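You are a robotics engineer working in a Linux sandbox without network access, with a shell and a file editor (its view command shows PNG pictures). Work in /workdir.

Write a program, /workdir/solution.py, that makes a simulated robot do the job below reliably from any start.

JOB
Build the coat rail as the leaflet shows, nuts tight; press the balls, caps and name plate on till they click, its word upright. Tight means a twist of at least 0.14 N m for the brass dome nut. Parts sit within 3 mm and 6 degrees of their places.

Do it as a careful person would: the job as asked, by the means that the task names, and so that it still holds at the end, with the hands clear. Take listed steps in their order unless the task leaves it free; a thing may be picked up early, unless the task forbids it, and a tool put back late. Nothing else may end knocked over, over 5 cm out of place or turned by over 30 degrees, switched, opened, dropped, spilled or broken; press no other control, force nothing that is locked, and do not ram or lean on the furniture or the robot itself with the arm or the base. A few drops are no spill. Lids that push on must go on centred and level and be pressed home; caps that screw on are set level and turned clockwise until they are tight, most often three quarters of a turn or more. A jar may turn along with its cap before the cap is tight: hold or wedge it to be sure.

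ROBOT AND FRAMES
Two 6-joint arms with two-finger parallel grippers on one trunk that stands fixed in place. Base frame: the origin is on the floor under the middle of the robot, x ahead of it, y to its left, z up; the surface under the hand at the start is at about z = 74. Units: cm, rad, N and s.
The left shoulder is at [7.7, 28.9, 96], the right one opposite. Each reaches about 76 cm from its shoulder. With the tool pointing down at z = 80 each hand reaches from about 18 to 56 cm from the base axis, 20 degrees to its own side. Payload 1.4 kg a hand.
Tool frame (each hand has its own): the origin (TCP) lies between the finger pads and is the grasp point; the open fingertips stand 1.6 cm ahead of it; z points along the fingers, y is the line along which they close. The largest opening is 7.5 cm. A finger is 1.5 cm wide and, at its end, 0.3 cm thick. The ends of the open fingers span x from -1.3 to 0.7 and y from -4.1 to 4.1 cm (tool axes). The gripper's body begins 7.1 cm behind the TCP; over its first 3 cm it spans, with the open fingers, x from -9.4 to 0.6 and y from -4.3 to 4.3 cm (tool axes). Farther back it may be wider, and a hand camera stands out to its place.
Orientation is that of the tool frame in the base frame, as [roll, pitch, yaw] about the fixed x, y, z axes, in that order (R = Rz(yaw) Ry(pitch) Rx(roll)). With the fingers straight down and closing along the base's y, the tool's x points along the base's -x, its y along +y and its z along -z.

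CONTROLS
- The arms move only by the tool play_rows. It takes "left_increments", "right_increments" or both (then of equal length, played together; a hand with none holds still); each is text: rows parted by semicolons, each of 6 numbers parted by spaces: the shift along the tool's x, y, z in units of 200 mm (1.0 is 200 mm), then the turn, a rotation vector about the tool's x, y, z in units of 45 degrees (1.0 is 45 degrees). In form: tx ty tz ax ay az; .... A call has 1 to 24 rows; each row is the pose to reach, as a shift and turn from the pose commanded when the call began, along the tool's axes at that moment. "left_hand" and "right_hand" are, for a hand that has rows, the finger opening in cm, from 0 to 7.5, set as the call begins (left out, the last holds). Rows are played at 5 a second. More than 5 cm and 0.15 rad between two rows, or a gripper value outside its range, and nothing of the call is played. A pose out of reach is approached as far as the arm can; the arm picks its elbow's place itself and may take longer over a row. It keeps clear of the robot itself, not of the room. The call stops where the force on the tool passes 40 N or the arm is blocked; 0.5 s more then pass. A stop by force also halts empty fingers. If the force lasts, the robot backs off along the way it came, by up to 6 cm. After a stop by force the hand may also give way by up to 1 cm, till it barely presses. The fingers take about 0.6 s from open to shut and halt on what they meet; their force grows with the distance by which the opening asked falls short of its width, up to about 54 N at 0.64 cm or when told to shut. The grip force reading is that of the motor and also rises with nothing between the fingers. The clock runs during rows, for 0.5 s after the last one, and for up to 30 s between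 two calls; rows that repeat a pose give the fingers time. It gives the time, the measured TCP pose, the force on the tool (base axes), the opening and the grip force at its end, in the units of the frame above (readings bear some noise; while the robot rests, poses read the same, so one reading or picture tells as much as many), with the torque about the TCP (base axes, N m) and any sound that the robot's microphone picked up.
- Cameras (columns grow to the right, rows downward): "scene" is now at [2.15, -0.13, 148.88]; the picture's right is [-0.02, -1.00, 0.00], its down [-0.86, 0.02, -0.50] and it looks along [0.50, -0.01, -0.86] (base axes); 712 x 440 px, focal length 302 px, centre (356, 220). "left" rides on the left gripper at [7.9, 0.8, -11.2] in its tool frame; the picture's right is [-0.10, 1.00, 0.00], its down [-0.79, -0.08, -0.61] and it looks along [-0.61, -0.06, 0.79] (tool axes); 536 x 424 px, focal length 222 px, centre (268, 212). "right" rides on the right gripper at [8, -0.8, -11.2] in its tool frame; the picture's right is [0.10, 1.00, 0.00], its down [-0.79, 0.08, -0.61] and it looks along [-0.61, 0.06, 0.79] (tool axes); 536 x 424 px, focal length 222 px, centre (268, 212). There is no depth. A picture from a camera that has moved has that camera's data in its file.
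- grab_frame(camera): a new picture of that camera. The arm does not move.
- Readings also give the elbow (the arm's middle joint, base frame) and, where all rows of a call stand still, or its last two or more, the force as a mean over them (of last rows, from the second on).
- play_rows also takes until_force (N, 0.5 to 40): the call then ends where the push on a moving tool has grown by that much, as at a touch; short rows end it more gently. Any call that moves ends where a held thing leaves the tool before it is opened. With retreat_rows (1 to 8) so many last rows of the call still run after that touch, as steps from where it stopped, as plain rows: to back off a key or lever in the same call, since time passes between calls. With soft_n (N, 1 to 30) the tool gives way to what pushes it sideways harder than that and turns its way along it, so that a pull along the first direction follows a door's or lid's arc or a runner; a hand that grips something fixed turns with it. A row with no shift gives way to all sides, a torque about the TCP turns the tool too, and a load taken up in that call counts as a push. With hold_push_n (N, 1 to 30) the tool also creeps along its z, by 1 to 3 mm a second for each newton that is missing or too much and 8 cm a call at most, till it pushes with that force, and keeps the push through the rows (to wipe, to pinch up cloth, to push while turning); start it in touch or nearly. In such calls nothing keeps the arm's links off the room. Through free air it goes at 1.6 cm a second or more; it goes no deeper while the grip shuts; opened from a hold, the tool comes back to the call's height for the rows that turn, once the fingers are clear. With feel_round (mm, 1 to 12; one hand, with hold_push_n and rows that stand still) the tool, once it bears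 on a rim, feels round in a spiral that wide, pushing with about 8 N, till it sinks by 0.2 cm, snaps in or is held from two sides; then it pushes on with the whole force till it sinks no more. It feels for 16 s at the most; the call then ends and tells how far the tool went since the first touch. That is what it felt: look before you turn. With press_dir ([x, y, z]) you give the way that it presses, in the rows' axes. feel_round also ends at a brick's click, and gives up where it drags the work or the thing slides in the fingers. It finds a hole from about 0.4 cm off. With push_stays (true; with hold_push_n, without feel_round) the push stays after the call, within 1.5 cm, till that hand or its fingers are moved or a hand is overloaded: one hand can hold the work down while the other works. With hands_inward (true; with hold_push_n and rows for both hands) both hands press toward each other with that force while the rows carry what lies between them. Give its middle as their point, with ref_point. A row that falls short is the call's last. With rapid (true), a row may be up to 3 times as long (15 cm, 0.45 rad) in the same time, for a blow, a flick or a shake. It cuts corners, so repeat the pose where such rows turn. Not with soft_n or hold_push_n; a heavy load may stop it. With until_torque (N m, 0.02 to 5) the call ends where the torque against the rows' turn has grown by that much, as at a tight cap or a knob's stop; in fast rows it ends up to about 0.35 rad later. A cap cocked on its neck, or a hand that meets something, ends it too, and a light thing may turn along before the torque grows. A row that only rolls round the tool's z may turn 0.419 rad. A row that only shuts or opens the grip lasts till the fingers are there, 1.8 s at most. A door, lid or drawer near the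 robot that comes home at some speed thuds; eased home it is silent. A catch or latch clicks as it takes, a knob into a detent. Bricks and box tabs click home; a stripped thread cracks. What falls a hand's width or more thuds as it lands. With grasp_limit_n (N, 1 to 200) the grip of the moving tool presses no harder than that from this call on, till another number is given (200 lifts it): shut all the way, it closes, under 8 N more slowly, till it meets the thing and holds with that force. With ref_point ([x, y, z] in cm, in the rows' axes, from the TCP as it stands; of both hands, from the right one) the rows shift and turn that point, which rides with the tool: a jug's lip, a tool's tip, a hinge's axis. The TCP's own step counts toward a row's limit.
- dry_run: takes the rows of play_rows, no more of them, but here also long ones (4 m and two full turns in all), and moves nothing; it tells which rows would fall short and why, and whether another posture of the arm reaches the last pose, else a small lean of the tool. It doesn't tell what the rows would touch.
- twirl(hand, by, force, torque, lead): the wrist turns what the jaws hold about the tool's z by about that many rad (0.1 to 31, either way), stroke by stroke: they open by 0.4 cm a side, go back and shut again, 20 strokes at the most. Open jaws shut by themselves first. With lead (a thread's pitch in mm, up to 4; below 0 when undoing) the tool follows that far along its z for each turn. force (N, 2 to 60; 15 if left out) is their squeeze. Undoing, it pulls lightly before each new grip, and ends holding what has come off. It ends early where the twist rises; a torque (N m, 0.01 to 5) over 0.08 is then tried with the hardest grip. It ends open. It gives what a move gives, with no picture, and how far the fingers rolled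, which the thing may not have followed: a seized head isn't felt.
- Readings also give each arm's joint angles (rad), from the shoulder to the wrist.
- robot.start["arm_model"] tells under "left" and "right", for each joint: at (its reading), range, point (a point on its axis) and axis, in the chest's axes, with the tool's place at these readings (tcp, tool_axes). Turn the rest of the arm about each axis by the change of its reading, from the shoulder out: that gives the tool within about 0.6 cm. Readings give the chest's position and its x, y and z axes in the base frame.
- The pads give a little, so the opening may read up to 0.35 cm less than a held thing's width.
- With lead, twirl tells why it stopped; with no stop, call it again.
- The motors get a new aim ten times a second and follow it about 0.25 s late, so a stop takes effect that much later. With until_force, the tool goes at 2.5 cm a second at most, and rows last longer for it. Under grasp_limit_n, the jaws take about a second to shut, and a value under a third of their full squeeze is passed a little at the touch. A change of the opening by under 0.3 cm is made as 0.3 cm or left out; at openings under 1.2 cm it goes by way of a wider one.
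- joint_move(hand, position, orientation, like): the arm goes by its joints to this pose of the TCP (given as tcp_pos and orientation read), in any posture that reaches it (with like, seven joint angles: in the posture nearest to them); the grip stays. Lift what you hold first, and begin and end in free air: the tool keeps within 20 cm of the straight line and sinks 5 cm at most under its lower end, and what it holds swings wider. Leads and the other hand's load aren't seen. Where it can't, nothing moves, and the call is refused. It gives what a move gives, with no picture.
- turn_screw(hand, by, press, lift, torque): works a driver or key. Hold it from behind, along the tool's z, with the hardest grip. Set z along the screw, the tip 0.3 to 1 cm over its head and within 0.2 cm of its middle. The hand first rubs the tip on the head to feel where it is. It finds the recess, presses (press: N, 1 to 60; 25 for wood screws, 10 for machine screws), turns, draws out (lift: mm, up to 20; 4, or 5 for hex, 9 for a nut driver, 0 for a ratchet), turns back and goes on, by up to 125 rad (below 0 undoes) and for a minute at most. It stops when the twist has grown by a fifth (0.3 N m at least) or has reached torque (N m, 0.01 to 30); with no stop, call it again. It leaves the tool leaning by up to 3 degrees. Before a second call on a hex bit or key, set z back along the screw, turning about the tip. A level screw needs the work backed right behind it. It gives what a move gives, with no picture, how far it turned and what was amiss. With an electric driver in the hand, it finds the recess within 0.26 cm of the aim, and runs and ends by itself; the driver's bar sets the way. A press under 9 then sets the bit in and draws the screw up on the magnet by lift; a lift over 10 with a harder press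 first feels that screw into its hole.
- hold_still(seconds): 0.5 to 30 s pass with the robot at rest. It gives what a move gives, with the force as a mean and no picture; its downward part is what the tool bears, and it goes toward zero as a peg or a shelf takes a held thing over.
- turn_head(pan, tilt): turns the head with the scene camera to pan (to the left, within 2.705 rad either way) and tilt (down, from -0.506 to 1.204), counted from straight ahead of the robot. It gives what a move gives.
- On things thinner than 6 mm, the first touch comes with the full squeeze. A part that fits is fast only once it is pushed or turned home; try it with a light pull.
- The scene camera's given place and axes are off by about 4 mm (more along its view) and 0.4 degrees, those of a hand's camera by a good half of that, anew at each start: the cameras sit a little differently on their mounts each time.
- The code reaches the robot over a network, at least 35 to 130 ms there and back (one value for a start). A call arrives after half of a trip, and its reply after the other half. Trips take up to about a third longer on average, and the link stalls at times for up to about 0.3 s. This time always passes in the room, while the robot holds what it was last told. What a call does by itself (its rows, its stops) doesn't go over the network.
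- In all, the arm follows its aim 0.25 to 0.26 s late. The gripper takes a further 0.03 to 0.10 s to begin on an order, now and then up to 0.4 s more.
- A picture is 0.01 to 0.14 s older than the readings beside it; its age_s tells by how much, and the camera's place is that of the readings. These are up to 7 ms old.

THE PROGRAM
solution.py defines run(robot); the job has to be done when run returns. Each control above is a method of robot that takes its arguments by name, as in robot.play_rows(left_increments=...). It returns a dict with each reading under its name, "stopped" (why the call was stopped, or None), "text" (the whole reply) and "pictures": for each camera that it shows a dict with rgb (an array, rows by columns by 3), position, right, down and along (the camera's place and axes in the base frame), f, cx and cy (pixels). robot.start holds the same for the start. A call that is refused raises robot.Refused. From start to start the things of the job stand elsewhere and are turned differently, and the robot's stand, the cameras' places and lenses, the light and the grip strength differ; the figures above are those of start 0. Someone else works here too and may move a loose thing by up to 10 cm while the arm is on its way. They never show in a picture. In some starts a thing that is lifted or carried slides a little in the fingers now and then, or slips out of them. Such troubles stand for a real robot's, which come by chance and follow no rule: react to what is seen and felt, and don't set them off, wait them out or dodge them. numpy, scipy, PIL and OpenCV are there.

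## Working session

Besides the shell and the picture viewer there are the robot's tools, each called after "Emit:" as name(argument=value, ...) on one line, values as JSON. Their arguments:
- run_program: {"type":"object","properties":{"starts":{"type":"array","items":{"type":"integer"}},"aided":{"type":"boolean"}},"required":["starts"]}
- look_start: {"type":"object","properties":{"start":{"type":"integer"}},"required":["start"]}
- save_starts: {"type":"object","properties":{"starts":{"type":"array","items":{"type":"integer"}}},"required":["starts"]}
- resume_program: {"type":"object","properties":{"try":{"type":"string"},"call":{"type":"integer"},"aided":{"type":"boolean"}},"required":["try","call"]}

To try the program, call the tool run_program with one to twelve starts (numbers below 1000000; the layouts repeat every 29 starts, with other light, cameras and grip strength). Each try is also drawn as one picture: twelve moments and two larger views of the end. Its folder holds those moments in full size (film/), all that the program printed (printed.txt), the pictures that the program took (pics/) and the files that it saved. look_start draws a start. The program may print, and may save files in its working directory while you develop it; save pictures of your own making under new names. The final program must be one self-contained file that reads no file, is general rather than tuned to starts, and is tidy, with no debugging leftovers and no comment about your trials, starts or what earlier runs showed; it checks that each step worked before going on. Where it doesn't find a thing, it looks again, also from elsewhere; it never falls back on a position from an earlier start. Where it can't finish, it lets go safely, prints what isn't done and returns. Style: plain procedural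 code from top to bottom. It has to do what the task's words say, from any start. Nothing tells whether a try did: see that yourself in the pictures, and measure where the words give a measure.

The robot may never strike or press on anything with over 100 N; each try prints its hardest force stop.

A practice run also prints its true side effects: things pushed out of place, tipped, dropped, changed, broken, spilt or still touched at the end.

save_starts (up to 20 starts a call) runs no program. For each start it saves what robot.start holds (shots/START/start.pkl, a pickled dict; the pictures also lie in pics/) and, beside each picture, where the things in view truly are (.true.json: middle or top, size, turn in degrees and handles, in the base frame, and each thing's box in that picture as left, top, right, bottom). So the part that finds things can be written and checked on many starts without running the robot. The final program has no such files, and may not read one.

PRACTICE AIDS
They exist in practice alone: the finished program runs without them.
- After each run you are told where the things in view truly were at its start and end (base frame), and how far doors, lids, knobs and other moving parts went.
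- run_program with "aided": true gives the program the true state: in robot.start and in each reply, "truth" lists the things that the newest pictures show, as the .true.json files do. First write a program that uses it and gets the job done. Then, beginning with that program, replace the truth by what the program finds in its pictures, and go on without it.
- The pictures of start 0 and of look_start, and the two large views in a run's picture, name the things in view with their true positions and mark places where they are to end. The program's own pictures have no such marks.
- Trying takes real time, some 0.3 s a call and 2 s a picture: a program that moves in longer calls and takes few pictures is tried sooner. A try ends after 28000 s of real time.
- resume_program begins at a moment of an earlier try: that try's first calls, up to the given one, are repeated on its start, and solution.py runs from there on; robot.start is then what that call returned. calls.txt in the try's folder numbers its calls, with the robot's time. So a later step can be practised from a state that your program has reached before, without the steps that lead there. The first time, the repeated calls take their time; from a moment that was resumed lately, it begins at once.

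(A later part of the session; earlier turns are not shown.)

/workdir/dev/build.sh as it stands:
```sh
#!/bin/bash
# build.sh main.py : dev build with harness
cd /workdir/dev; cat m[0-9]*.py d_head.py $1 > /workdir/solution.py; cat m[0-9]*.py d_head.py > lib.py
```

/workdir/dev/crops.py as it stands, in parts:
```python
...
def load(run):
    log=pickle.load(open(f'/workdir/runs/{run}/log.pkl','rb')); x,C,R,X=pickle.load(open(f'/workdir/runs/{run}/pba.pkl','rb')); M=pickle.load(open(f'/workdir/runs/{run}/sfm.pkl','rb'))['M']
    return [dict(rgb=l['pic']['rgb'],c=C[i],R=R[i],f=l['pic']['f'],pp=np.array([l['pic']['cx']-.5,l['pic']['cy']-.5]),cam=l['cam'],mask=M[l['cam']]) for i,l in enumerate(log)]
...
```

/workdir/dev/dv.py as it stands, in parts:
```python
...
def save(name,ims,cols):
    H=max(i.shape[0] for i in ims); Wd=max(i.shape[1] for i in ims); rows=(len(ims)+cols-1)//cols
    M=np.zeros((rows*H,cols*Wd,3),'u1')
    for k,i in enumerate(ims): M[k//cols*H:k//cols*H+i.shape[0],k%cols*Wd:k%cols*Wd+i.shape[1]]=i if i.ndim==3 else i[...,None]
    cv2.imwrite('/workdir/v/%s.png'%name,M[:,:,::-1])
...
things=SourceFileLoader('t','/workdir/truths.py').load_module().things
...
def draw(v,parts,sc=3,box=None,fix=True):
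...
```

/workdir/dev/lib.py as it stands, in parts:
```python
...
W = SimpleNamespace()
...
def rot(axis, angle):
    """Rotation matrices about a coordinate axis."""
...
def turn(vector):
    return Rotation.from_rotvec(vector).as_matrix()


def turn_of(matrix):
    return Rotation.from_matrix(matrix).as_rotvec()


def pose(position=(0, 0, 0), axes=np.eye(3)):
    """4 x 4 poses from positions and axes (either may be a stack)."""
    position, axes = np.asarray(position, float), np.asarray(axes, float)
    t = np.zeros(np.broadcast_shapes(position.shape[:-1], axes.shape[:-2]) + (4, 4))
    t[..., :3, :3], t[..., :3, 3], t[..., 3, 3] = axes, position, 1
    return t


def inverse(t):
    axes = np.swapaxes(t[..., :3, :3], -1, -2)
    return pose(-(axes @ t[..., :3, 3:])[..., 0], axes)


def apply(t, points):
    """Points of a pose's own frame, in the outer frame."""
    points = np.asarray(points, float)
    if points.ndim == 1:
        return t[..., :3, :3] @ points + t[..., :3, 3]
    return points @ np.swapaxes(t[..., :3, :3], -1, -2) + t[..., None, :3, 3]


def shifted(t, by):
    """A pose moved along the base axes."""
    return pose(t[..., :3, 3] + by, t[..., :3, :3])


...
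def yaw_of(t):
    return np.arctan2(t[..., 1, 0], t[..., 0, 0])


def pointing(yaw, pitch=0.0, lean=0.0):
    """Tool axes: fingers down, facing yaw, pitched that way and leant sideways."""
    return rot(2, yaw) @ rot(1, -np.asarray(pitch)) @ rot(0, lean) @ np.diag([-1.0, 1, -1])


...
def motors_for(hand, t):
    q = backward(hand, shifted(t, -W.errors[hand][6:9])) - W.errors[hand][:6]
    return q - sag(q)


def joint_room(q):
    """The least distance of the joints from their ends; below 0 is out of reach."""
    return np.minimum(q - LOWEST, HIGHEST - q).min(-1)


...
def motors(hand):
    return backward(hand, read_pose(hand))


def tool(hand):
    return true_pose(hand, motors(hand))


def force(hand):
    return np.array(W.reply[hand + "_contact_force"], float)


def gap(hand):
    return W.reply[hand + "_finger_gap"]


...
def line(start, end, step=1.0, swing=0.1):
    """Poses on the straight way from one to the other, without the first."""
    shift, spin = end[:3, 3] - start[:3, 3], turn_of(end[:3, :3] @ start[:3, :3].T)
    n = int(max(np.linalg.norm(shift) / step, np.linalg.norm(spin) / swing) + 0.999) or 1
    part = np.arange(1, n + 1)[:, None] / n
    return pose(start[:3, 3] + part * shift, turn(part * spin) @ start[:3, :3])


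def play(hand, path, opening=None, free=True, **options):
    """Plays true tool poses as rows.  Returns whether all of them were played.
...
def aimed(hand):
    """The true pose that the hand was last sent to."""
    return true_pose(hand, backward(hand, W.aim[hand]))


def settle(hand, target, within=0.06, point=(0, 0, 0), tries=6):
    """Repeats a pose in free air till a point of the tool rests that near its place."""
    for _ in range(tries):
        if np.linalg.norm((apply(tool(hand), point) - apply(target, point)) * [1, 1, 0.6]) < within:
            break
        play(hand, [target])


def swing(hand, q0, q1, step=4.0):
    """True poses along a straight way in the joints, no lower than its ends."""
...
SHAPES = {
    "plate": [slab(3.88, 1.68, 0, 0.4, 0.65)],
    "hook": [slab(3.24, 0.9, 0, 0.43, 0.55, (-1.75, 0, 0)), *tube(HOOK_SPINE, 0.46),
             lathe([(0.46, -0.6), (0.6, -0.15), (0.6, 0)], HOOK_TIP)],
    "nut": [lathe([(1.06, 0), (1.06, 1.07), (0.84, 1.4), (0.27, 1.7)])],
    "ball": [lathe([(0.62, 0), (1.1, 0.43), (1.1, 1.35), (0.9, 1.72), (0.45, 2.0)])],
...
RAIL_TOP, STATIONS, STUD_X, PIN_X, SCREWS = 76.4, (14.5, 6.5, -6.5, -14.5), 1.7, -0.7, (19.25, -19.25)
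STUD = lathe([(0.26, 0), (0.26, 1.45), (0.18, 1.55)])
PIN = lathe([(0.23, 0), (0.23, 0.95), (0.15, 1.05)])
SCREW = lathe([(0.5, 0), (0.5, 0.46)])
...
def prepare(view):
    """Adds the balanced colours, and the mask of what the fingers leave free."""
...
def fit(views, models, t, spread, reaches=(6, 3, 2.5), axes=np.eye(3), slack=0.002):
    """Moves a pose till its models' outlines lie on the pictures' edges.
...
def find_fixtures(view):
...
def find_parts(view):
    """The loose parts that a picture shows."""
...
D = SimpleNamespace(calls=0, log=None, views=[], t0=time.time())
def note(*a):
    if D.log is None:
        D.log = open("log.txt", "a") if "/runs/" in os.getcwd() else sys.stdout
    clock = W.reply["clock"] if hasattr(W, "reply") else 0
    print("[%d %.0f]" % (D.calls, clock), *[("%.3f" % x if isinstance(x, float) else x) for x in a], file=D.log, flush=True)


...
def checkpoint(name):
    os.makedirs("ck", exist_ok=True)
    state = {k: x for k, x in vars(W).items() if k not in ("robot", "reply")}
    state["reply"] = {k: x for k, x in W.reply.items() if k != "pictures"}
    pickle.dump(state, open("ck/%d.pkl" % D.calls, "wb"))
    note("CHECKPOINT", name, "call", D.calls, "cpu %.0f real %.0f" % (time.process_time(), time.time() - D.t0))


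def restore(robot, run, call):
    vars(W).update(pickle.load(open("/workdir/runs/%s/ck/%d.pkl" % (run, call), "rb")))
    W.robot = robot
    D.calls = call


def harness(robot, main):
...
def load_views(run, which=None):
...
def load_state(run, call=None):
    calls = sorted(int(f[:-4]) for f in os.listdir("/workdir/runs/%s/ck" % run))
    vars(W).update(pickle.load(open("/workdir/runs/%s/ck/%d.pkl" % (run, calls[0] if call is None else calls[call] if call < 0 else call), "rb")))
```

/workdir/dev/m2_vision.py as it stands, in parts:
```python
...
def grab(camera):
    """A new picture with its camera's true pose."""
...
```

View /workdir/start0/pics/000_scene.png

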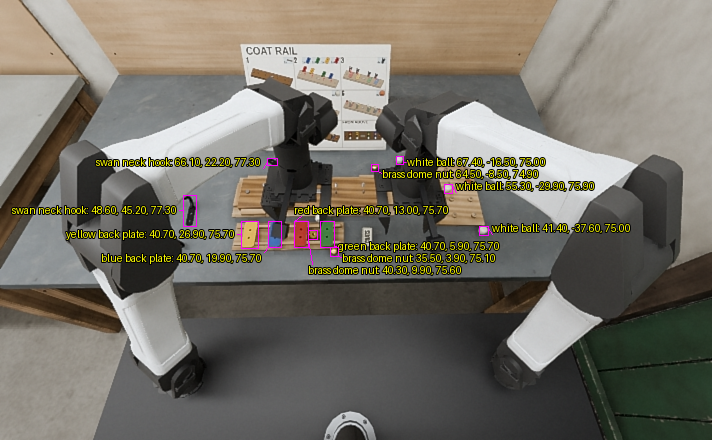

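```bash
cd /workdir; ls runs v | head -120; cat truths.py; cat dev/e5.py dev/e6.py dev/shp.py; python3 -c "
import json,glob
for f in sorted(glob.glob('shots/0/pics/*.true.json'))[:1]:
    print(f); print(open(f).read()[:1500])
"; ls runs/011_start0
```

```text
runs:
002_start1
004_start0
005_start0
005_start29
005_start58
005_start87
006_start0
006_start29
006_start58
006_start87
007_start0
008_start0
008_start10
008_start2
008_start9
009_start0
010_start0
011_start0

v:
a.png
all_a.png
all_b.png
b.png
col.png
fix.png
hull.png
m0.png
m12.png
m16.png
m4.png
m8.png
med_0.png
med_29.png
med_58.png
med_87.png
o.png
o2.png
p4.png
p4z.png
parts.png
import json
def things(s):
    out=[]
    for c in ['scene','left','right']:
        for t in json.load(open(f'/workdir/shots/{s}/pics/000_{c}.true.json'))['things']:
            if not any(o['name']==t['name'] and o['centre']==t['centre'] for o in out): out.append(t)
    return out
if __name__=='__main__':
    names=set()
    for s in list(range(32))+[58]:
        T=things(s)
        print('==',s)
        for n in sorted(set(t['name'] for t in T)):
            names.add(n)
            if 'plate' in n and 'back' in n and 'red' not in n: continue
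            print('  ',n[-5:],' '.join(f"({t['centre'][0]:.0f},{t['centre'][1]:.0f},{t['centre'][2]:.1f}"+(f" y{t['yaw']:.0f}" if 'hook' in n or 'plate' in n else '')+(f" T{t['tilt']}" if t['tilt'] else '')+")" for t in T if t['name']==n))
    print(names)
def go(hand, t, opening=None):
    q = motors_for(hand, t)
    if joint_room(q) < 0.02:
        note("unreachable", hand, q); return False
    path = swing(hand, motors(hand), q)
    play(hand, np.r_[path, path[-1:], path[-1:]], opening)
    return True

def ring(hand, tag, c, z, yaws, back=0.0, pitches=(0.9, 0.35)):
    D.tag = tag
    facing = np.arctan2(*(np.array(c) - arm_base(hand)[:2])[::-1])
    go(hand, pose([*tool(hand)[:2, 3], 88], tool(hand)[:3, :3]))
    go(hand, pose([*c, 88], pointing(facing, 0.7)))
    for k, pitch in enumerate(pitches):
        for y in (yaws if k == 0 else yaws[::-1]):
            if go(hand, pose(np.r_[c, z] + rot(2, facing + y) @ [-back + 2 * k, 0, 0], pointing(facing + y, pitch))):
                grab(hand)

def main(robot):
    restore(robot, "008_start0", 65)
    ring("left", "hook", [37.5, 47.3], 84, [-1.0, -0.5, 0, 0.5], 1)
    ring("left", "stud", [53.5, 24.8], 81, [-0.6, 0, 0.6], 0)
    ring("left", "clip", [53, 10.3], 81, [-0.4, 0, 0.5], 0, (0.9, 0.5))
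    ring("left", "name", [39.5, -4], 80, [-0.5, 0, 0.5], 0)
    go("left", shifted(tool("left"), [-5, 0, 10])); go("left", parking("left"))
    go("right", parking("right"))
    ring("right", "nut", [37.6, -23.7], 77.5, [-0.6, 0, 0.6], 0)
    ring("right", "ball", [41, -37.6], 78, [-0.6, 0, 0.6], 0)
    ring("right", "cap", [56.6, -35.5], 80, [-0.4, 0, 0.4], 0, (0.9, 0.5))

def run(robot):
    harness(robot, main)
def go(hand, t, opening=None):
    q = motors_for(hand, t)
    if joint_room(q) < 0.02:
        note("unreachable", hand, q); return False
    path = swing(hand, motors(hand), q)
    play(hand, np.r_[path, path[-1:], path[-1:]], opening)
    return True


def main(robot):
    restore(robot, "008_start0", 65)
    T = pose([52, 14, 86], pointing(-0.33, 0.5))
    go("left", shifted(T, [0, 0, 4])); go("left", T)
    q0 = motors_for("left", T)
    for j, amp, name in ((0, 0.002, "az"), (4, 0.006, "lean"), (5, 0.02, "roll")):
        D.tag = name
        for k in ([0, 1, 2, 3, 4, 5, 6, 7, 6, 5, 4, 3, 2, 1, 0, -1, -2, -1, 0, 1, 2] if j == 0 else [0, 2, 4, 6, 4, 2, 0, -2, -4, -2, 0]):
            q = q0.copy(); q[j] += amp * k
            play("left", [true_pose("left", q)], free=False); grab("left")
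    for name, step, rep in (("fast", 4.0, 0), ("slow", 0.5, 0)):
        D.tag = name
        for d in (0.1, -0.1, 0.25, -0.25, 0.04, -0.04):
            q = q0.copy(); q[0] += d
            play("left", swing("left", q0, q), free=False)
            play("left", swing("left", q, q0, step), free=False); grab("left")
    D.tag = "vert"
    for d in (3, 6, 3, 6):
        play("left", line(T, shifted(T, [0, 0, d]), 2), free=False)
        play("left", line(shifted(T, [0, 0, d]), T, 1), free=False); grab("left")

def run(robot):
    harness(robot, main)
from dv import *
def fit_any(views, material, build, x, sig, reach=(8,4,2.5,2.5), show=None, c=None, half=3):
    nx=len(x); x=np.r_[x,[getattr(v,'az',0) for v in views]]; x0=x.copy(); x0[nx:]=0; sig=np.r_[sig,[.002]*len(views)]; I=np.eye(4); b0=build; build=lambda x:b0(x[:nx])
    for r in reach:
        base=build(x); cols=[build(x+1e-3*e) for e in np.eye(len(x))[:nx]]
        shape=[np.concatenate([p]+[(cc[i]-p)/1e-3 for cc in cols],1) for i,p in enumerate(base)]
        Js,Ss=[],[]
        for iv,v in enumerate(views):
            v.az=x[nx+iv]; v.tool=true_pose(v.camera,v.q+[v.az,0,0,0,0,0]); v.pose=v.tool@mount(v.camera)
            P,px,n=contour(v,shape,I,1.5); k=sample(v.free,px,0)>0 if len(px) else []
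            if not np.any(k): continue
            P,px,n=P[k],px[k],n[k]
            D3=P[:,3:].reshape(len(P),-1,3)
            D3=np.concatenate([D3,-np.cross(UP,P[:,:3]-arm_base(v.camera))[:,None]*np.eye(len(views))[iv][:,None]],1)
            Js.append(((project(v,P[:,None,:3]+1e-3*D3)-px[:,None])*n[:,None]).sum(-1)/1e-3)
            off,S=edge_scores(v,material,px,n,r); Ss.append(S)
        J,S=np.concatenate(Js),np.concatenate(Ss); d=np.zeros(len(x))
        for s in np.geomspace(r/2,max(r/6,.7),12):
            w=S*np.exp(-.5*((off-(J@d)[:,None])/s)**2); tot=w.sum(1); m=(w@off)/(tot+1e-6); cw=tot/(2.5*s)/.5**2
            d=np.linalg.solve((J.T*cw)@J+np.diag(sig**-2),(J.T*cw)@m+(x0-x)/sig**2)
        x=x+d
    q=np.mean([np.interp(a,off,s) for a,s in zip(J@d,S)])
    return x[:nx],q
def overlay(v,shape,t,c,half,n=230):
    im=crop(v,c,half,n,.7); P,px,nn=contour(v,shape,t,1.5)
    d=unit(np.array(c)-v.pose[:3,3]); r=unit(np.cross(d,UP)); dn=np.cross(d,r); ray=rays(v,px)
    Q=v.pose[:3,3]+ray*(((c-v.pose[:3,3])@d)/(ray@d))[:,None]-c
    for a,b in zip((Q@r+half)*n/2/half,(Q@dn+half)*n/2/half): cv2.circle(im,(int(round(a)),int(round(b))),0,(0,255,255),2 if n>250 else 1)
    return im
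if __name__=='__main__':
    W.errors=pickle.load(open('big0.pkl','rb'))[0]
    V=load_views('010_start0'); ims=[]
    for v in V: v.tool=true_pose(v.camera,v.q); v.pose=v.tool@mount(v.camera); prepare(v)
    def go(tag,mat,build,x,sig,half,zc=0,first=3):
        vs=[v for v in V if v.tag==tag]; s0=np.array(sig,float); s0[first:]=1e-3
        x,q=fit_any(vs,mat,build,x,s0,(16,10,6,4))
        x,q=fit_any(vs,mat,build,x,sig,(4,3,2.5,2.5,2.5)); print(tag,x.round(2),round(q,2))
        row=[overlay(v,build(x),np.eye(4),x[:3]+[0,0,zc],half) for v in vs][:6]; ims.extend(row+[row[0]*0]*(6-len(row))); return x
    go('ball','ball',lambda x:[lathe([(x[3],-1),(x[4],-.75),(x[5],x[6]),(x[5],x[7]),(x[8],.7),(x[9],1)],x[:3])],[40.8,-37.3,75,.6,.9,1.1,-.4,.4,.9,.4],[1]*3+[.2]*7,1.6)
    go('nut','nut',lambda x:[lathe([(x[3],0),(x[3],x[4]),(x[5],1.4),(x[6],1.7)],x[:3])],[37.5,-23.3,74,1.08,1.0,.85,.4],[1]*3+[.2]*4,1.6,.85)
    go('cap','cap',lambda x:[lathe([(x[3],0),(x[3],x[4]),(x[5],x[6])],x[:3])],[56.8,-35.8,75.4,1.05,.85,.75,1.15],[1]*3+[.2]*4,1.6,.6)
    go('name','name',lambda x:[slab(x[4],x[5],-x[6],0)@rot(2,x[3]).T+x[:3]],[39.2,-4.7,75,0,2.7,1.3,1],[1]*3+[.3]+[.2,.2,.001],3.5,-.4,4)
    save('o',ims,6)
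    T=pose([37.7,47.3,74],rot(2,np.radians(-8)))
    save('o2',[rect(v,T,[0,1,0],[0,0,-1],(-5.5,5.5),(-8,2),sc=60,gam=.5) for v in V if v.tag=='hook'][:2],2)
shots/0/pics/000_left.true.json
{"time_s": 0.0, "things": [{"name": "red back plate", "centre": [40.7, 13.0, 75.7], "size": [3.4, 7.8, 0.4], "yaw": -90.0, "tilt": 0, "foot_top_z": [75.5, 75.9], "box": [281, 144, 304, 192]}, {"name": "swan neck hook", "centre": [48.6, 45.2, 77.3], "size": [1.8, 8.4, 6.8], "yaw": 95.0, "tilt": 0, "foot_top_z": [73.9, 80.7], "box": [466, 163, 505, 216]}, {"name": "yellow back plate", "centre": [40.7, 26.9, 75.7], "size": [3.4, 7.8, 0.4], "yaw": -90.0, "tilt": 0, "foot_top_z": [75.5, 75.9], "box": [368, 132, 400, 183]}, {"name": "swan neck hook", "centre": [66.1, 22.2, 77.3], "size": [1.8, 8.4, 6.8], "yaw": -37.0, "tilt": 0, "foot_top_z": [73.9, 80.7], "box": [325, 257, 342, 286]}, {"name": "green back plate", "centre": [40.7, 5.9, 75.7], "size": [3.4, 7.8, 0.4], "yaw": -90.0, "tilt": 0, "foot_top_z": [75.5, 75.9], "box": [233, 150, 261, 197]}, {"name": "swan neck hook", "centre": [47.9, 52.4, 77.3], "size": [1.8, 8.4, 6.8], "yaw": 115.0, "tilt": 0, "foot_top_z": [73.9, 80.7], "box": [512, 156, 536, 203]}, {"name": "blue back plate", "centre": [40.7, 19.9, 75.7], "size": [3.4, 7.8, 0.4], "yaw": -90.0, "tilt": 0, "foot_top_z": [75.5, 75.9], "box": [325, 138, 351, 187]}, {"name": "swan neck hook", "centre": [38.1, 47.3, 77.3], "size": [1.8, 8.4, 6.8], "yaw": -8.0, "tilt": 0, "foot_top_z": [73.9, 80.7], "box": [503, 115, 536, 135]}, {"name": "brass dome nut", "centre": [35.5, 3.9, 75.1], "size": [2.2, 2.2, 1.7], "yaw": 83.0, "tilt": 20, "foot_top_z": [73.9, 76.4], "box": [221, 135
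calls.txt
film
film.png
log.txt
pics
printed.txt
solution.py
views.pkl
```

```bash
cd /workdir/dev; export OMP_NUM_THREADS=1 OPENBLAS_NUM_THREADS=1; ./build.sh e5.py; cat > t3.py <<'E'
from dv import *
load_state('008_start0'); W.errors,W.head_error,_=pickle.load(open('big0.pkl','rb'))
V=load_views('008_start0'); v=V[0]
v.pose=pose(v.given[:3,3]+W.head_error[:3],turn(W.head_error[3:])@v.given[:3,:3]); prepare(v); W.fitted=[]
find_fixtures(v); P=find_parts(v)
print(W.rail,W.rack,W.board)
for p in P: print(p.kind,p.colour,p.pose[:3,3],np.degrees(yaw_of(p.pose)).round(),round(float(p.score),2))
save('a',[draw(v,P,3)],1)
for t in things(0): print(t['name'],t['centre'],t['yaw'],t['tilt'])
E
python3 t3.py
```

```text
[[ 1.    -0.002 -0.    53.081]
 [ 0.002  1.    -0.    10.225]
 [ 0.     0.     1.    76.4  ]
 [ 0.     0.     0.     1.   ]] [[ 1.    -0.009 -0.    39.821]
 [ 0.009  1.    -0.    16.616]
 [ 0.     0.     1.    74.6  ]
 [ 0.     0.     0.     1.   ]] [[  1.      0.017  -0.     53.805]
 [ -0.017   1.      0.    -30.11 ]
 [  0.     -0.      1.     74.9  ]
 [  0.      0.      0.      1.   ]]
plate red [39.94  13.415 75.5  ] 0.0 0.97
plate yellow [39.811 27.325 75.5  ] 0.0 0.88
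plate green [40.05   6.221 75.5  ] 0.0 0.98
plate blue [39.986 20.296 75.5  ] 0.0 0.95
name None [39.305 -4.682 74.   ] 84.0 0.8
hook None [44.324 51.606 74.   ] -156.0 0.82
hook None [37.39  50.359 74.   ] 84.0 0.81
hook None [66.649 24.499 74.   ] 48.0 0.79
hook None [44.743 45.657 74.   ] 180.0 0.75
ball None [ 72.226 105.341  74.   ] 0.0 0.76
ball None [ 40.933 -37.296  74.   ] 0.0 0.75
ball None [ 34.907 105.909  74.   ] 0.0 0.61
ball None [ 69.321 105.47   74.   ] 0.0 0.61
nut None [ 37.318 -23.283  74.   ] 0.0 0.98
nut None [63.47  -8.057 74.   ] 0.0 0.89
nut None [39.992 10.065 74.6  ] 0.0 0.75
nut None [35.129  4.303 74.   ] 0.0 0.65
cap None [ 56.233 -35.56   75.7  ] 0.0 0.95
cap None [ 62.059 -24.518  75.7  ] 0.0 0.94
red back plate [40.7, 13.0, 75.7] -90.0 0
swan neck hook [48.6, 45.2, 77.3] 95.0 0
yellow back plate [40.7, 26.9, 75.7] -90.0 0
swan neck hook [66.1, 22.2, 77.3] -37.0 0
green back plate [40.7, 5.9, 75.7] -90.0 0
swan neck hook [47.9, 52.4, 77.3] 115.0 0
blue back plate [40.7, 19.9, 75.7] -90.0 0
swan neck hook [38.1, 47.3, 77.3] -8.0 0
brass dome nut [35.5, 3.9, 75.1] 83.0 20
white ball [55.3, -29.9, 75.9] 141.0 0
brass dome nut [38.0, -23.7, 74.9] -32.0 0
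white ball [41.4, -37.6, 75.0] -2.0 0
brass dome nut [64.5, -8.5, 74.9] -35.0 0
white ball [45.9, 8.2, 75.1] -93.0 90
brass dome nut [40.3, 9.9, 75.6] 142.0 147
white ball [67.4, -16.5, 75.0] -115.0 0
```

```bash
cd /workdir/dev; cat > x0.py <<'E'

def go(hand, t, opening=None):
    q = motors_for(hand, t)
    if joint_room(q) < 0.02:
        note("unreachable", hand, q); return False
    path = swing(hand, motors(hand), q)
    play(hand, np.r_[path, path[-1:]], opening)
    return True

def snap(hand, tag=""):
    D.tag = tag
    return prepare(grab(hand))

def st(hand, tag=""):
    note(tag, "tool", tool(hand)[:3, 3], "aim", aimed(hand)[:3, 3], "F", force(hand), "T", np.array(W.reply[hand + "_torque"]), "gap", gap(hand), "grip", W.reply[hand + "_grasp_force"])

def tr(name):
    for t in D.truth or []:
        if name in t["name"]:
            note("   truth", t["name"], t["centre"], t["yaw"], t["tilt"], t["foot_top_z"])

def rail_models():
    return [("steel", [STUD + [STUD_X, y, 0] for y in STATIONS] + [PIN + [PIN_X, y, 0] for y in STATIONS] + [SCREW + [0, y, 0] for y in SCREWS])]
E
cat > x1.py <<'E'

def main(robot):
    restore(robot, "008_start0", 65)
    W.errors, W.head_error, _ = pickle.load(open("/workdir/dev/big0.pkl", "rb"))
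    W.rail = pose([53.08, 10.22, 76.4], rot(2, 0.002))
    h = "left"
    vs = []
    for dy, yaw, pitch in ((14.5, 0.5, 0.4), (10, -0.1, 0.3), (4, -0.6, 0.5), (12, -0.5, 0.8)):
        go(h, pose(apply(W.rail, [-1, dy, 6]), pointing(yaw, pitch)), 7.5)
        vs.append(snap(h, "rail"))
    W.rail, q = fit(vs, rail_models(), W.rail, [0.4, 0.4, 0.3, 0.01, 0.01, 0.02], (8, 4, 2.5))
    note("rail", W.rail[:3, 3], turn_of(W.rail[:3, :3]), q)
    P = pose([39.94, 13.4, 75.5])
    G = pose([1.2, 0, 1.35], pointing(0, 0))
    go(h, shifted(P @ G, [0, 0, 6]), 5)
    vs = [snap(h, "plate")]
    go(h, shifted(P @ G, [0, 0, 2]), 5)
    vs.append(snap(h, "plate"))
    P, q = fit(vs, [("red", SHAPES["plate"])], P, [0.5, 0.5, 0.1, 0.01, 0.01, 0.1], (10, 5, 2.5))
    note("plate", P[:3, 3], turn_of(P[:3, :3]), q)
    play(h, line(aimed(h), P @ G, 0.7))
    st(h, "down")
    settle(h, P @ G)
    st(h, "settled")
    snap(h, "down")
    play(h, [aimed(h)] * 3, 0, free=False)
    st(h, "shut")
    held = inverse(tool(h)) @ P
    snap(h, "shut")
    play(h, line(aimed(h), shifted(P @ G, [0, 0, 5]), 1.5))
    st(h, "up")
    v = snap(h, "up")
    t, q = fit([v], [("red", SHAPES["plate"])], v.tool @ held, [0.3, 0.05, 0.1, 0.03, 0.05, 0.02], (6, 3, 2.5), slack=0)
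    W.held = inverse(v.tool) @ t
    note("held", held[:3, 3], W.held[:3, 3], turn_of(inverse(held)[:3, :3] @ W.held[:3, :3]), q)
    goal = W.rail @ pose([0.5, 14.5, 0]) @ inverse(W.held)
    go(h, shifted(goal, [0, 0, 4]))
    play(h, line(aimed(h), shifted(goal, [0, 0, 2]), 0.7))
    settle(h, shifted(goal, [0, 0, 2]))
    st(h, "hover")
    v = snap(h, "hover"); tr("red")
    W.goal = goal
    checkpoint("hover")
    for z in np.arange(1.75, -0.3, -0.25):
        play(h, [shifted(goal, [0, 0, z])], free=False)
        st(h, "z %.2f" % z)
    snap(h, "in"); tr("red")
    play(h, [aimed(h)] * 3, 4.5, free=False)
    play(h, line(aimed(h), shifted(goal, [0, 0, 5]), 1.5))
    snap(h, "after"); tr("red")
    checkpoint("plate")

def run(robot):
    harness(robot, main)
E
./build.sh "x0.py x1.py"
```

```text
(no output)
```

Emit:
resume_program(try="008_start0", call=65, aided=true)

```text
start 0: the program ran to its end; ended at 125 s after 44 calls; force stops 0; side effects: none; picture: runs/012_start0/film.png
truly, at the start (base frame, cm): red back plate middle [40.7, 13.0, 75.7], turned -90.0 degrees; swan neck hook middle [48.6, 45.2, 77.3], turned 95.0 degrees; yellow back plate middle [40.7, 26.9, 75.7], turned -90.0 degrees; swan neck hook middle [66.1, 22.2, 77.3], turned -37.0 degrees; green back plate middle [40.7, 5.9, 75.7], turned -90.0 degrees; swan neck hook middle [47.9, 52.4, 77.3], turned 115.0 degrees; blue back plate middle [40.7, 19.9, 75.7], turned -90.0 degrees; swan neck hook middle [38.1, 47.3, 77.3], turned -8.0 degrees; brass dome nut middle [35.5, 3.9, 75.1], turned 83.0 degrees; white ball middle [55.3, -29.9, 75.9], turned 141.0 degrees; brass dome nut middle [38.0, -23.7, 74.9], turned -32.0 degrees; white ball middle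 [41.4, -37.6, 75.0], turned -2.0 degrees; brass dome nut middle [64.5, -8.5, 74.9], turned -35.0 degrees; white ball middle [45.9, 8.2, 75.1], turned -93.0 degrees; brass dome nut middle [40.3, 9.9, 75.6], turned 142.0 degrees; white ball middle [67.4, -16.5, 75.0], turned -115.0 degrees
truly, at the end (base frame, cm): red back plate middle [55.2, 23.0, 77.6], turned -97.0 degrees; yellow back plate middle [40.7, 26.9, 75.7], turned -90.0 degrees; swan neck hook middle [66.1, 22.2, 77.3], turned -37.0 degrees; green back plate middle [40.7, 5.9, 75.7], turned -90.0 degrees; blue back plate middle [40.7, 19.9, 75.7], turned -90.0 degrees; brass dome nut middle [35.5, 3.9, 75.1], turned 83.0 degrees; white ball middle [55.3, -29.9, 75.9], turned 141.0 degrees; brass dome nut middle [38.0, -23.7, 74.9], turned -32.0 degrees; white ball middle [41.4, -37.6, 75.0], turned -2.0 degrees; brass dome nut middle [64.5, -8.5, 74.9], turned -35.0 degrees; white ball middle [45.9, 8.2, 75.1], turned -93.0 degrees; brass dome nut middle [40.1, 9.8, 75.6], turned 134.0 degrees; white ball middle [67.4, -16.5, 75.0], turned -115.0 degrees; copper cover cap middle [57.3, -36.3, 76.3], turned -92.0 degrees; copper cover cap middle [63.2, -25.3, 76.3], turned -92.0 degrees; name plate middle [39.9, -5.2, 74.5], turned -3.0 degrees
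```

```bash
cd /workdir; cut -c1-220 runs/012_start0/log.txt; cd dev; cat > sv.py <<'E'
"""sv.py run tagfilter scale cols [crop x0,y0,x1,y1] : montage of a run's pictures"""
from dv import *
run=sys.argv[1]; sel=sys.argv[2].split(','); sc=float(sys.argv[3]); cols=int(sys.argv[4])
box=[int(a) for a in sys.argv[5].split(',')] if len(sys.argv)>5 else None
ims=[]
for v in load_views(run):
    if sel==['all'] or v.tag in sel or str(v.n) in sel:
        im=v.rgb if box is None else v.rgb[box[1]:box[3],box[0]:box[2]]
        im=cv2.resize((255*(im/255.)**.75).astype('u1'),None,fx=sc,fy=sc,interpolation=cv2.INTER_CUBIC if sc>1 else cv2.INTER_AREA)
        cv2.putText(im,'%d %s'%(v.n,v.tag),(3,14),0,.5,(255,255,0),1); ims.append(im)
save('a',ims,cols)
E
python3 sv.py 012_start0 all 0.75 4
```

```text
[73 91] rail [53.323 10.384 76.296] [0.001 0.013 0.003] [0.37  0.39  0.332 0.33 ]
[77 95] plate [39.921 13.399 75.473] [-0.003  0.027  0.003] [0.784 0.786]
[78 96] down tool [41.107 13.435 76.899] aim [41.122 13.425 76.846] F [-0.1 -0.2 -0.2] T [ 0.02  0.01 -0.01] gap 4.990 grip 0.000
[82 100] settled tool [41.143 13.402 76.733] aim [41.14  13.409 76.763] F [ 0.6 -0.1 -0.2] T [ 0.   -0.02  0.01] gap 4.990 grip 0.100
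[84 101] shut tool [41.153 13.422 76.733] aim [41.119 13.418 76.765] F [ 0.1 -0.4 -0.4] T [-0.02 -0.02  0.01] gap 3.310 grip 54.100
[86 102] up tool [41.013 13.351 81.67 ] aim [41.075 13.383 81.731] F [ 0.4 -0.6 -1. ] T [ 0.   -0.03  0.02] gap 3.310 grip 54.300
[87 102] held [ 1.194 -0.015  1.296] [1.174 0.004 1.257] [-0.003  0.014 -0.001] [0.752]
[87 102] unreachable left [-0.101  1.376 -0.003  1.477  0.006 -0.115]
[95 114] hover tool [58.817 24.406 84.94 ] aim [58.883 24.439 84.968] F [ 2.  -0.5 -0.4] T [0.01 0.01 0.  ] gap 3.310 grip 54.300
[96 114]    truth red back plate [58.3, 24.0, 83.9] -90.000 15 [82.6, 85.1]
[96 114] CHECKPOINT hover call 96 cpu 1 real 36
[97 115] z 1.75 tool [59.174 24.464 84.842] aim [59.011 24.466 84.759] F [-3.1 -0.3 -0.6] T [-0.01 -0.01  0.05] gap 3.310 grip 54.000
[98 116] z 1.50 tool [59.03  24.484 84.622] aim [59.072 24.46  84.522] F [-2.3 -0.1 -1.5] T [0.03 0.04 0.01] gap 3.310 grip 53.800
[99 116] z 1.25 tool [59.279 24.464 84.55 ] aim [59.132 24.454 84.284] F [-1.   0.1 -1.5] T [ 0.   -0.03  0.  ] gap 3.310 grip 54.000
[100 117] z 1.00 tool [59.253 24.386 84.135] aim [59.19  24.448 84.046] F [ 4.1 -0.5 -1.2] T [-0.04  0.01 -0.03] gap 3.310 grip 54.300
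[101 118] z 0.75 tool [59.145 24.427 83.692] aim [59.248 24.442 83.807] F [ 3.6  0.4 -0.4] T [-0.05 -0.03 -0.02] gap 3.310 grip 53.800
[102 119] z 0.50 tool [59.394 24.456 83.669] aim [59.305 24.436 83.567] F [ 3.6 -0.4 -0.9] T [-0.02  0.06  0.  ] gap 3.310 grip 54.400
[103 120] z 0.25 tool [59.491 24.485 83.517] aim [59.36  24.43  83.327] F [ 2.5  0.  -0.1] T [-0.02  0.02  0.01] gap 3.310 grip 53.700
[104 121] z 0.00 tool [55.89  24.752 78.875] aim [54.945 24.882 77.568] F [ 0.5  0.  15.4] T [-0.01  0.05  0.02] gap 3.310 grip 54.300
[105 122] z -0.25 tool [56.068 24.801 78.758] aim [54.945 24.882 77.318] F [ 0.2  0.  15.5] T [0.04 0.02 0.01] gap 3.310 grip 54.000
[106 122]    truth red back plate [55.2, 24.4, 78.4] -90.000 0 [78.2, 78.6]
[109 125]    truth red back plate [55.2, 23.0, 77.6] -97.000 31 [76.6, 78.7]
[109 125] CHECKPOINT plate call 109 cpu 1 real 51
[109 125] END cpu 1 real 51
```

View /workdir/v/a.png

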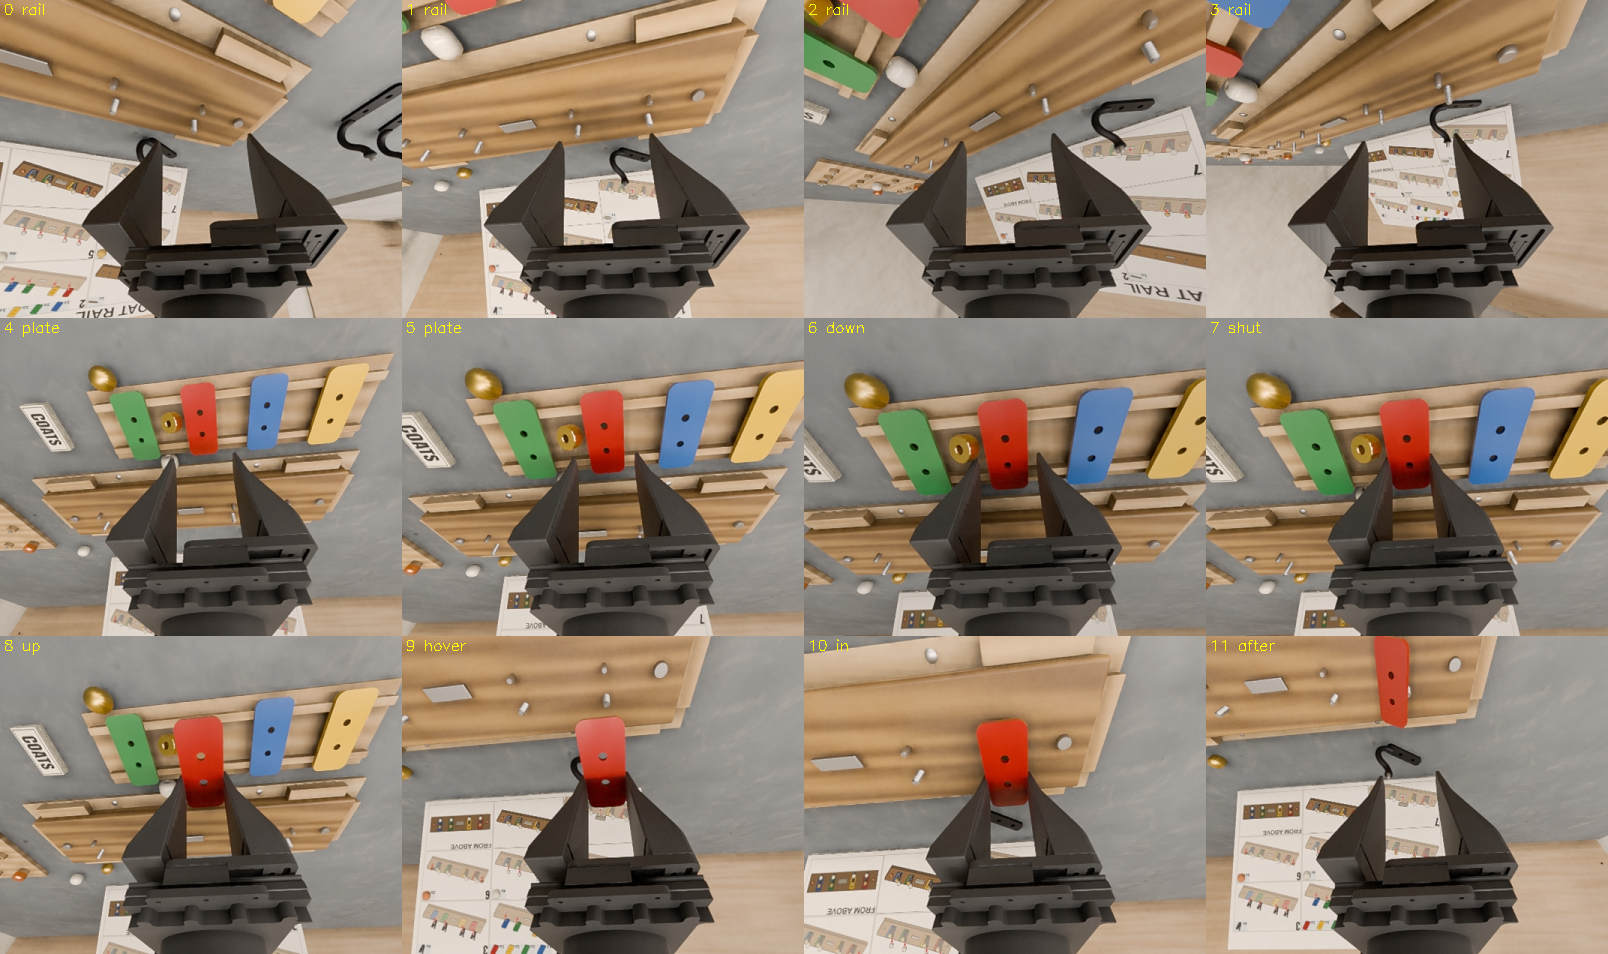

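```bash
cd /workdir/dev; sed -i 's/G = pose(\[1.2, 0, 1.35\], pointing(0, 0))/G = pose([0.0, 0, 1.55], pointing(0, 0.4))/; s/P, \[0.5, 0.5, 0.1, 0.01, 0.01, 0.1\]/P, [0.5, 0.5, 0.1, 0.002, 0.002, 0.1]/; s/\[0.4, 0.4, 0.3, 0.01, 0.01, 0.02\]/[0.4, 0.4, 0.3, 0.002, 0.002, 0.02]/' x1.py; ./build.sh "x0.py x1.py"
```

```text
(no output)
```

Emit:
resume_program(try="008_start0", call=65, aided=true)

```text
start 0: the program ran to its end; ended at 117 s after 39 calls; force stops 0; side effects: none; picture: runs/013_start0/film.png
truly, at the start (base frame, cm): red back plate middle [40.7, 13.0, 75.7], turned -90.0 degrees; swan neck hook middle [48.6, 45.2, 77.3], turned 95.0 degrees; yellow back plate middle [40.7, 26.9, 75.7], turned -90.0 degrees; swan neck hook middle [66.1, 22.2, 77.3], turned -37.0 degrees; green back plate middle [40.7, 5.9, 75.7], turned -90.0 degrees; swan neck hook middle [47.9, 52.4, 77.3], turned 115.0 degrees; blue back plate middle [40.7, 19.9, 75.7], turned -90.0 degrees; swan neck hook middle [38.1, 47.3, 77.3], turned -8.0 degrees; brass dome nut middle [35.5, 3.9, 75.1], turned 83.0 degrees; white ball middle [55.3, -29.9, 75.9], turned 141.0 degrees; brass dome nut middle [38.0, -23.7, 74.9], turned -32.0 degrees; white ball middle [41.4, -37.6, 75.0], turned -2.0 degrees; brass dome nut middle [64.5, -8.5, 74.9], turned -35.0 degrees; white ball middle [45.9, 8.2, 75.1], turned -93.0 degrees; brass dome nut middle [40.3, 9.9, 75.6], turned 142.0 degrees; white ball middle [67.4, -16.5, 75.0], turned -115.0 degrees
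truly, at the end (base frame, cm): red back plate middle [54.7, 24.5, 76.8], turned -90.0 degrees; swan neck hook middle [48.6, 45.2, 77.3], turned 95.0 degrees; yellow back plate middle [40.7, 26.9, 75.7], turned -90.0 degrees; swan neck hook middle [66.1, 22.2, 77.3], turned -37.0 degrees; green back plate middle [40.7, 5.9, 75.7], turned -90.0 degrees; blue back plate middle [40.7, 19.9, 75.7], turned -90.0 degrees; swan neck hook middle [38.1, 47.3, 77.3], turned -8.0 degrees; brass dome nut middle [35.5, 3.9, 75.1], turned 83.0 degrees; white ball middle [55.3, -29.9, 75.9], turned 141.0 degrees; brass dome nut middle [38.0, -23.7, 74.9], turned -32.0 degrees; white ball middle [41.4, -37.6, 75.0], turned -2.0 degrees; brass dome nut middle [64.5, -8.5, 74.9], turned -35.0 degrees; white ball middle [45.9, 8.2, 75.1], turned -93.0 degrees; brass dome nut middle [39.4, 10.1, 75.7], turned 157.0 degrees; white ball middle [67.4, -16.5, 75.0], turned -115.0 degrees; copper cover cap middle [57.3, -36.3, 76.3], turned -92.0 degrees
```

```bash
cd /workdir; cut -c1-220 runs/013_start0/log.txt; cd dev; python3 sv.py 013_start0 down,up,hover,in,after 1.3 3 90,0,450,260
```

```text
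[73 91] rail [53.326 10.367 76.308] [0.001 0.001 0.002] [0.326 0.392 0.335 0.321]
[77 94] plate [39.935 13.363 75.45 ] [-0.     0.003  0.005] [0.707 0.591]
[78 96] down tool [40.028 13.421 77.252] aim [39.981 13.394 77.125] F [ 0.3 -0.2  0.1] T [ 0.01  0.02 -0.01] gap 4.990 grip 0.000
[82 99] settled tool [39.896 13.393 77.005] aim [39.914 13.38  77.002] F [ 1.5  0.5 -1.7] T [0.   0.02 0.04] gap 4.990 grip 0.000
[84 101] shut tool [39.827 13.354 76.988] aim [39.908 13.383 76.999] F [-0.1 -0.1 -0.3] T [ 0.01 -0.02  0.02] gap 3.280 grip 53.800
[86 102] up tool [39.639 13.364 81.784] aim [39.786 13.365 81.891] F [-0.6  0.2 -1.9] T [-0.02 -0.02 -0.06] gap 3.280 grip 53.800
[87 102] held [0.488 0.004 1.462] [ 0.52  -0.004  1.438] [-0.006  0.021 -0.005] [0.628]
[90 106] hover tool [53.702 24.884 79.857] aim [53.691 24.871 79.852] F [ 0.5  1.1 -0.3] T [ 0.02  0.03 -0.02] gap 3.280 grip 54.000
[91 106]    truth red back plate [54.5, 24.5, 78.9] -90.000 1 [78.6, 79.2]
[91 106] CHECKPOINT hover call 91 cpu 1 real 27
[92 107] z 1.75 tool [53.799 24.884 79.682] aim [53.681 24.858 79.597] F [ 1.  -0.2 -0.8] T [-0.01  0.05  0.01] gap 3.280 grip 53.600
[93 108] z 1.50 tool [53.726 24.884 79.444] aim [53.681 24.858 79.347] F [-0.4  0.7 -0.3] T [ 0.    0.02 -0.02] gap 3.280 grip 54.100
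[94 108] z 1.25 tool [53.703 24.856 79.145] aim [53.681 24.858 79.097] F [-0.3 -0.5  1. ] T [ 0.01 -0.01  0.  ] gap 3.280 grip 54.100
[95 109] z 1.00 tool [53.73  24.827 78.937] aim [53.681 24.858 78.847] F [-1.4  0.5 -1.2] T [ 0.01  0.01 -0.03] gap 3.280 grip 53.600
[96 110] z 0.75 tool [53.707 24.769 78.656] aim [53.681 24.858 78.597] F [-1.3  0.6  0.2] T [ 0.02  0.08 -0.02] gap 3.280 grip 54.000
[97 111] z 0.50 tool [53.684 24.847 78.485] aim [53.681 24.858 78.347] F [ 0.1 -0.6 -0.8] T [-0.01 -0.01  0.04] gap 3.280 grip 54.500
[98 111] z 0.25 tool [53.68  24.877 78.197] aim [53.681 24.858 78.097] F [-2.8  0.9 -0.4] T [-0.01  0.02  0.  ] gap 3.280 grip 53.900
[99 112] z 0.00 tool [53.718 24.828 78.007] aim [53.681 24.858 77.847] F [ 0.4  0.5 -0.5] T [0.03 0.01 0.  ] gap 3.280 grip 54.200
[100 113] z -0.25 tool [53.757 24.799 77.944] aim [53.681 24.858 77.597] F [-1.5  0.3  5.3] T [-0.1   0.04 -0.03] gap 3.280 grip 53.600
[101 113]    truth red back plate [54.6, 24.5, 77.0] -90.000 2 [76.7, 77.3]
[104 117]    truth red back plate [54.7, 24.5, 76.8] -90.000 0 [76.6, 77.0]
[104 117] CHECKPOINT plate call 104 cpu 1 real 41
[104 117] END cpu 1 real 41
```

View /workdir/v/a.png

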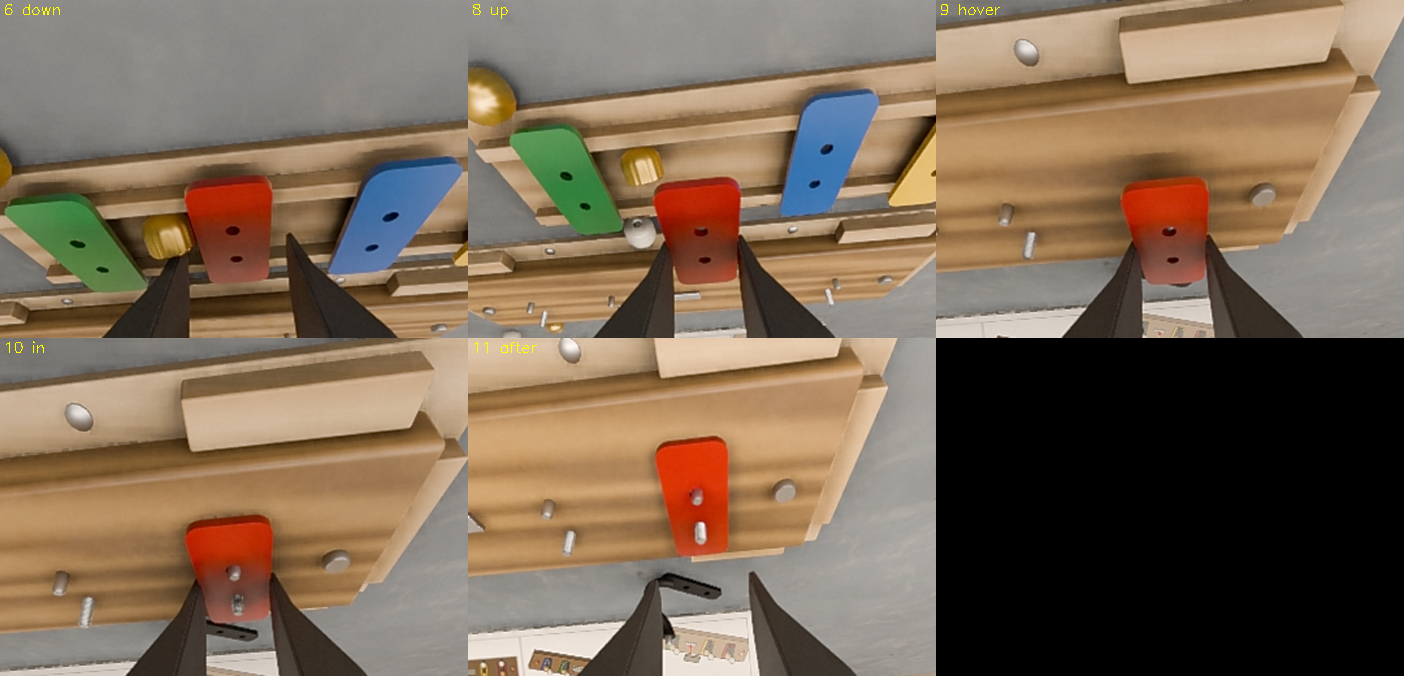

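```bash
cd /workdir
cd dev; cat > x2.py <<'E'

def look_pose(point, yaw, pitch, dist=5.0):
    return pose(point, pointing(yaw, pitch)) @ pose([-1.5, 0, -dist])

def main(robot):
    restore(robot, "013_start0", 104)
    h = "left"
    P = pose([37.39, 50.36, 74], rot(2, np.radians(84)))
    go(h, shifted(tool(h), [0, 0, 6]))
    vs = []
    for dy, pitch in ((-0.9, 0.5), (-0.4, 0.1), (0, 0.4)):
        go(h, look_pose(apply(P, [-2, 0, 3]), yaw_of(P) + dy, pitch, 9), 4.0)
        vs.append(snap(h, "hook"))
    P, q = fit(vs, [("hook", SHAPES["hook"])], P, [0.6, 0.6, 0.2, 0.005, 0.005, 0.15], (12, 6, 3, 2.5))
    note("hook", P[:3, 3], turn_of(P[:3, :3]), q)
    G = pose([-2.4, 0, 1.95], pointing(0, 0.4))
    go(h, shifted(P @ G, [0, 0, 8]))
    play(h, line(aimed(h), shifted(P @ G, [0, 0, 1.5]), 1.5))
    v = snap(h, "hook")
    P, q = fit([v], [("hook", SHAPES["hook"])], P, [0.2, 0.2, 0.02, 0.002, 0.002, 0.03], (4, 2.5), slack=0)
    note("hook", P[:3, 3], turn_of(P[:3, :3]), q)
    play(h, line(aimed(h), P @ G, 0.7))
    settle(h, P @ G, tries=3)
    st(h, "settled")
    play(h, [aimed(h)] * 3, 0, free=False)
    st(h, "shut")
    held = inverse(tool(h)) @ P
    snap(h, "shut")
    play(h, line(aimed(h), shifted(P @ G, [0, 0, 10]), 2.5))
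    st(h, "up")
    v = snap(h, "up")
    t, q = fit([v], [("hook", SHAPES["hook"])], v.tool @ held, [0.3, 0.1, 0.2, 0.03, 0.05, 0.02], (6, 3, 2.5), slack=0)
    W.held = inverse(v.tool) @ t
    note("held", held[:3, 3], W.held[:3, 3], turn_of(inverse(held)[:3, :3] @ W.held[:3, :3]), q)
    goal = W.rail @ pose([STUD_X, 14.5, 0.4]) @ inverse(W.held)
    go(h, shifted(goal, [0, 0, 5]))
    play(h, line(aimed(h), shifted(goal, [0, 0, 1.7]), 0.7))
    settle(h, shifted(goal, [0, 0, 1.7]))
    st(h, "hover")
    v = snap(h, "hover"); tr("hook")
    W.goal = goal
    checkpoint("hover")
    for z in np.arange(1.25, -0.3, -0.25):
        play(h, [shifted(goal, [0, 0, z])], free=False)
        st(h, "z %.2f" % z)
    snap(h, "in"); tr("hook")
    play(h, [aimed(h)] * 3, 3.5, free=False)
    play(h, line(aimed(h), shifted(goal, [0, 0, 8]), 1.5))
    snap(h, "after"); tr("hook")
    checkpoint("hook")

def run(robot):
    harness(robot, main)
E
./build.sh "x0.py x2.py"
```

```text
(no output)
```

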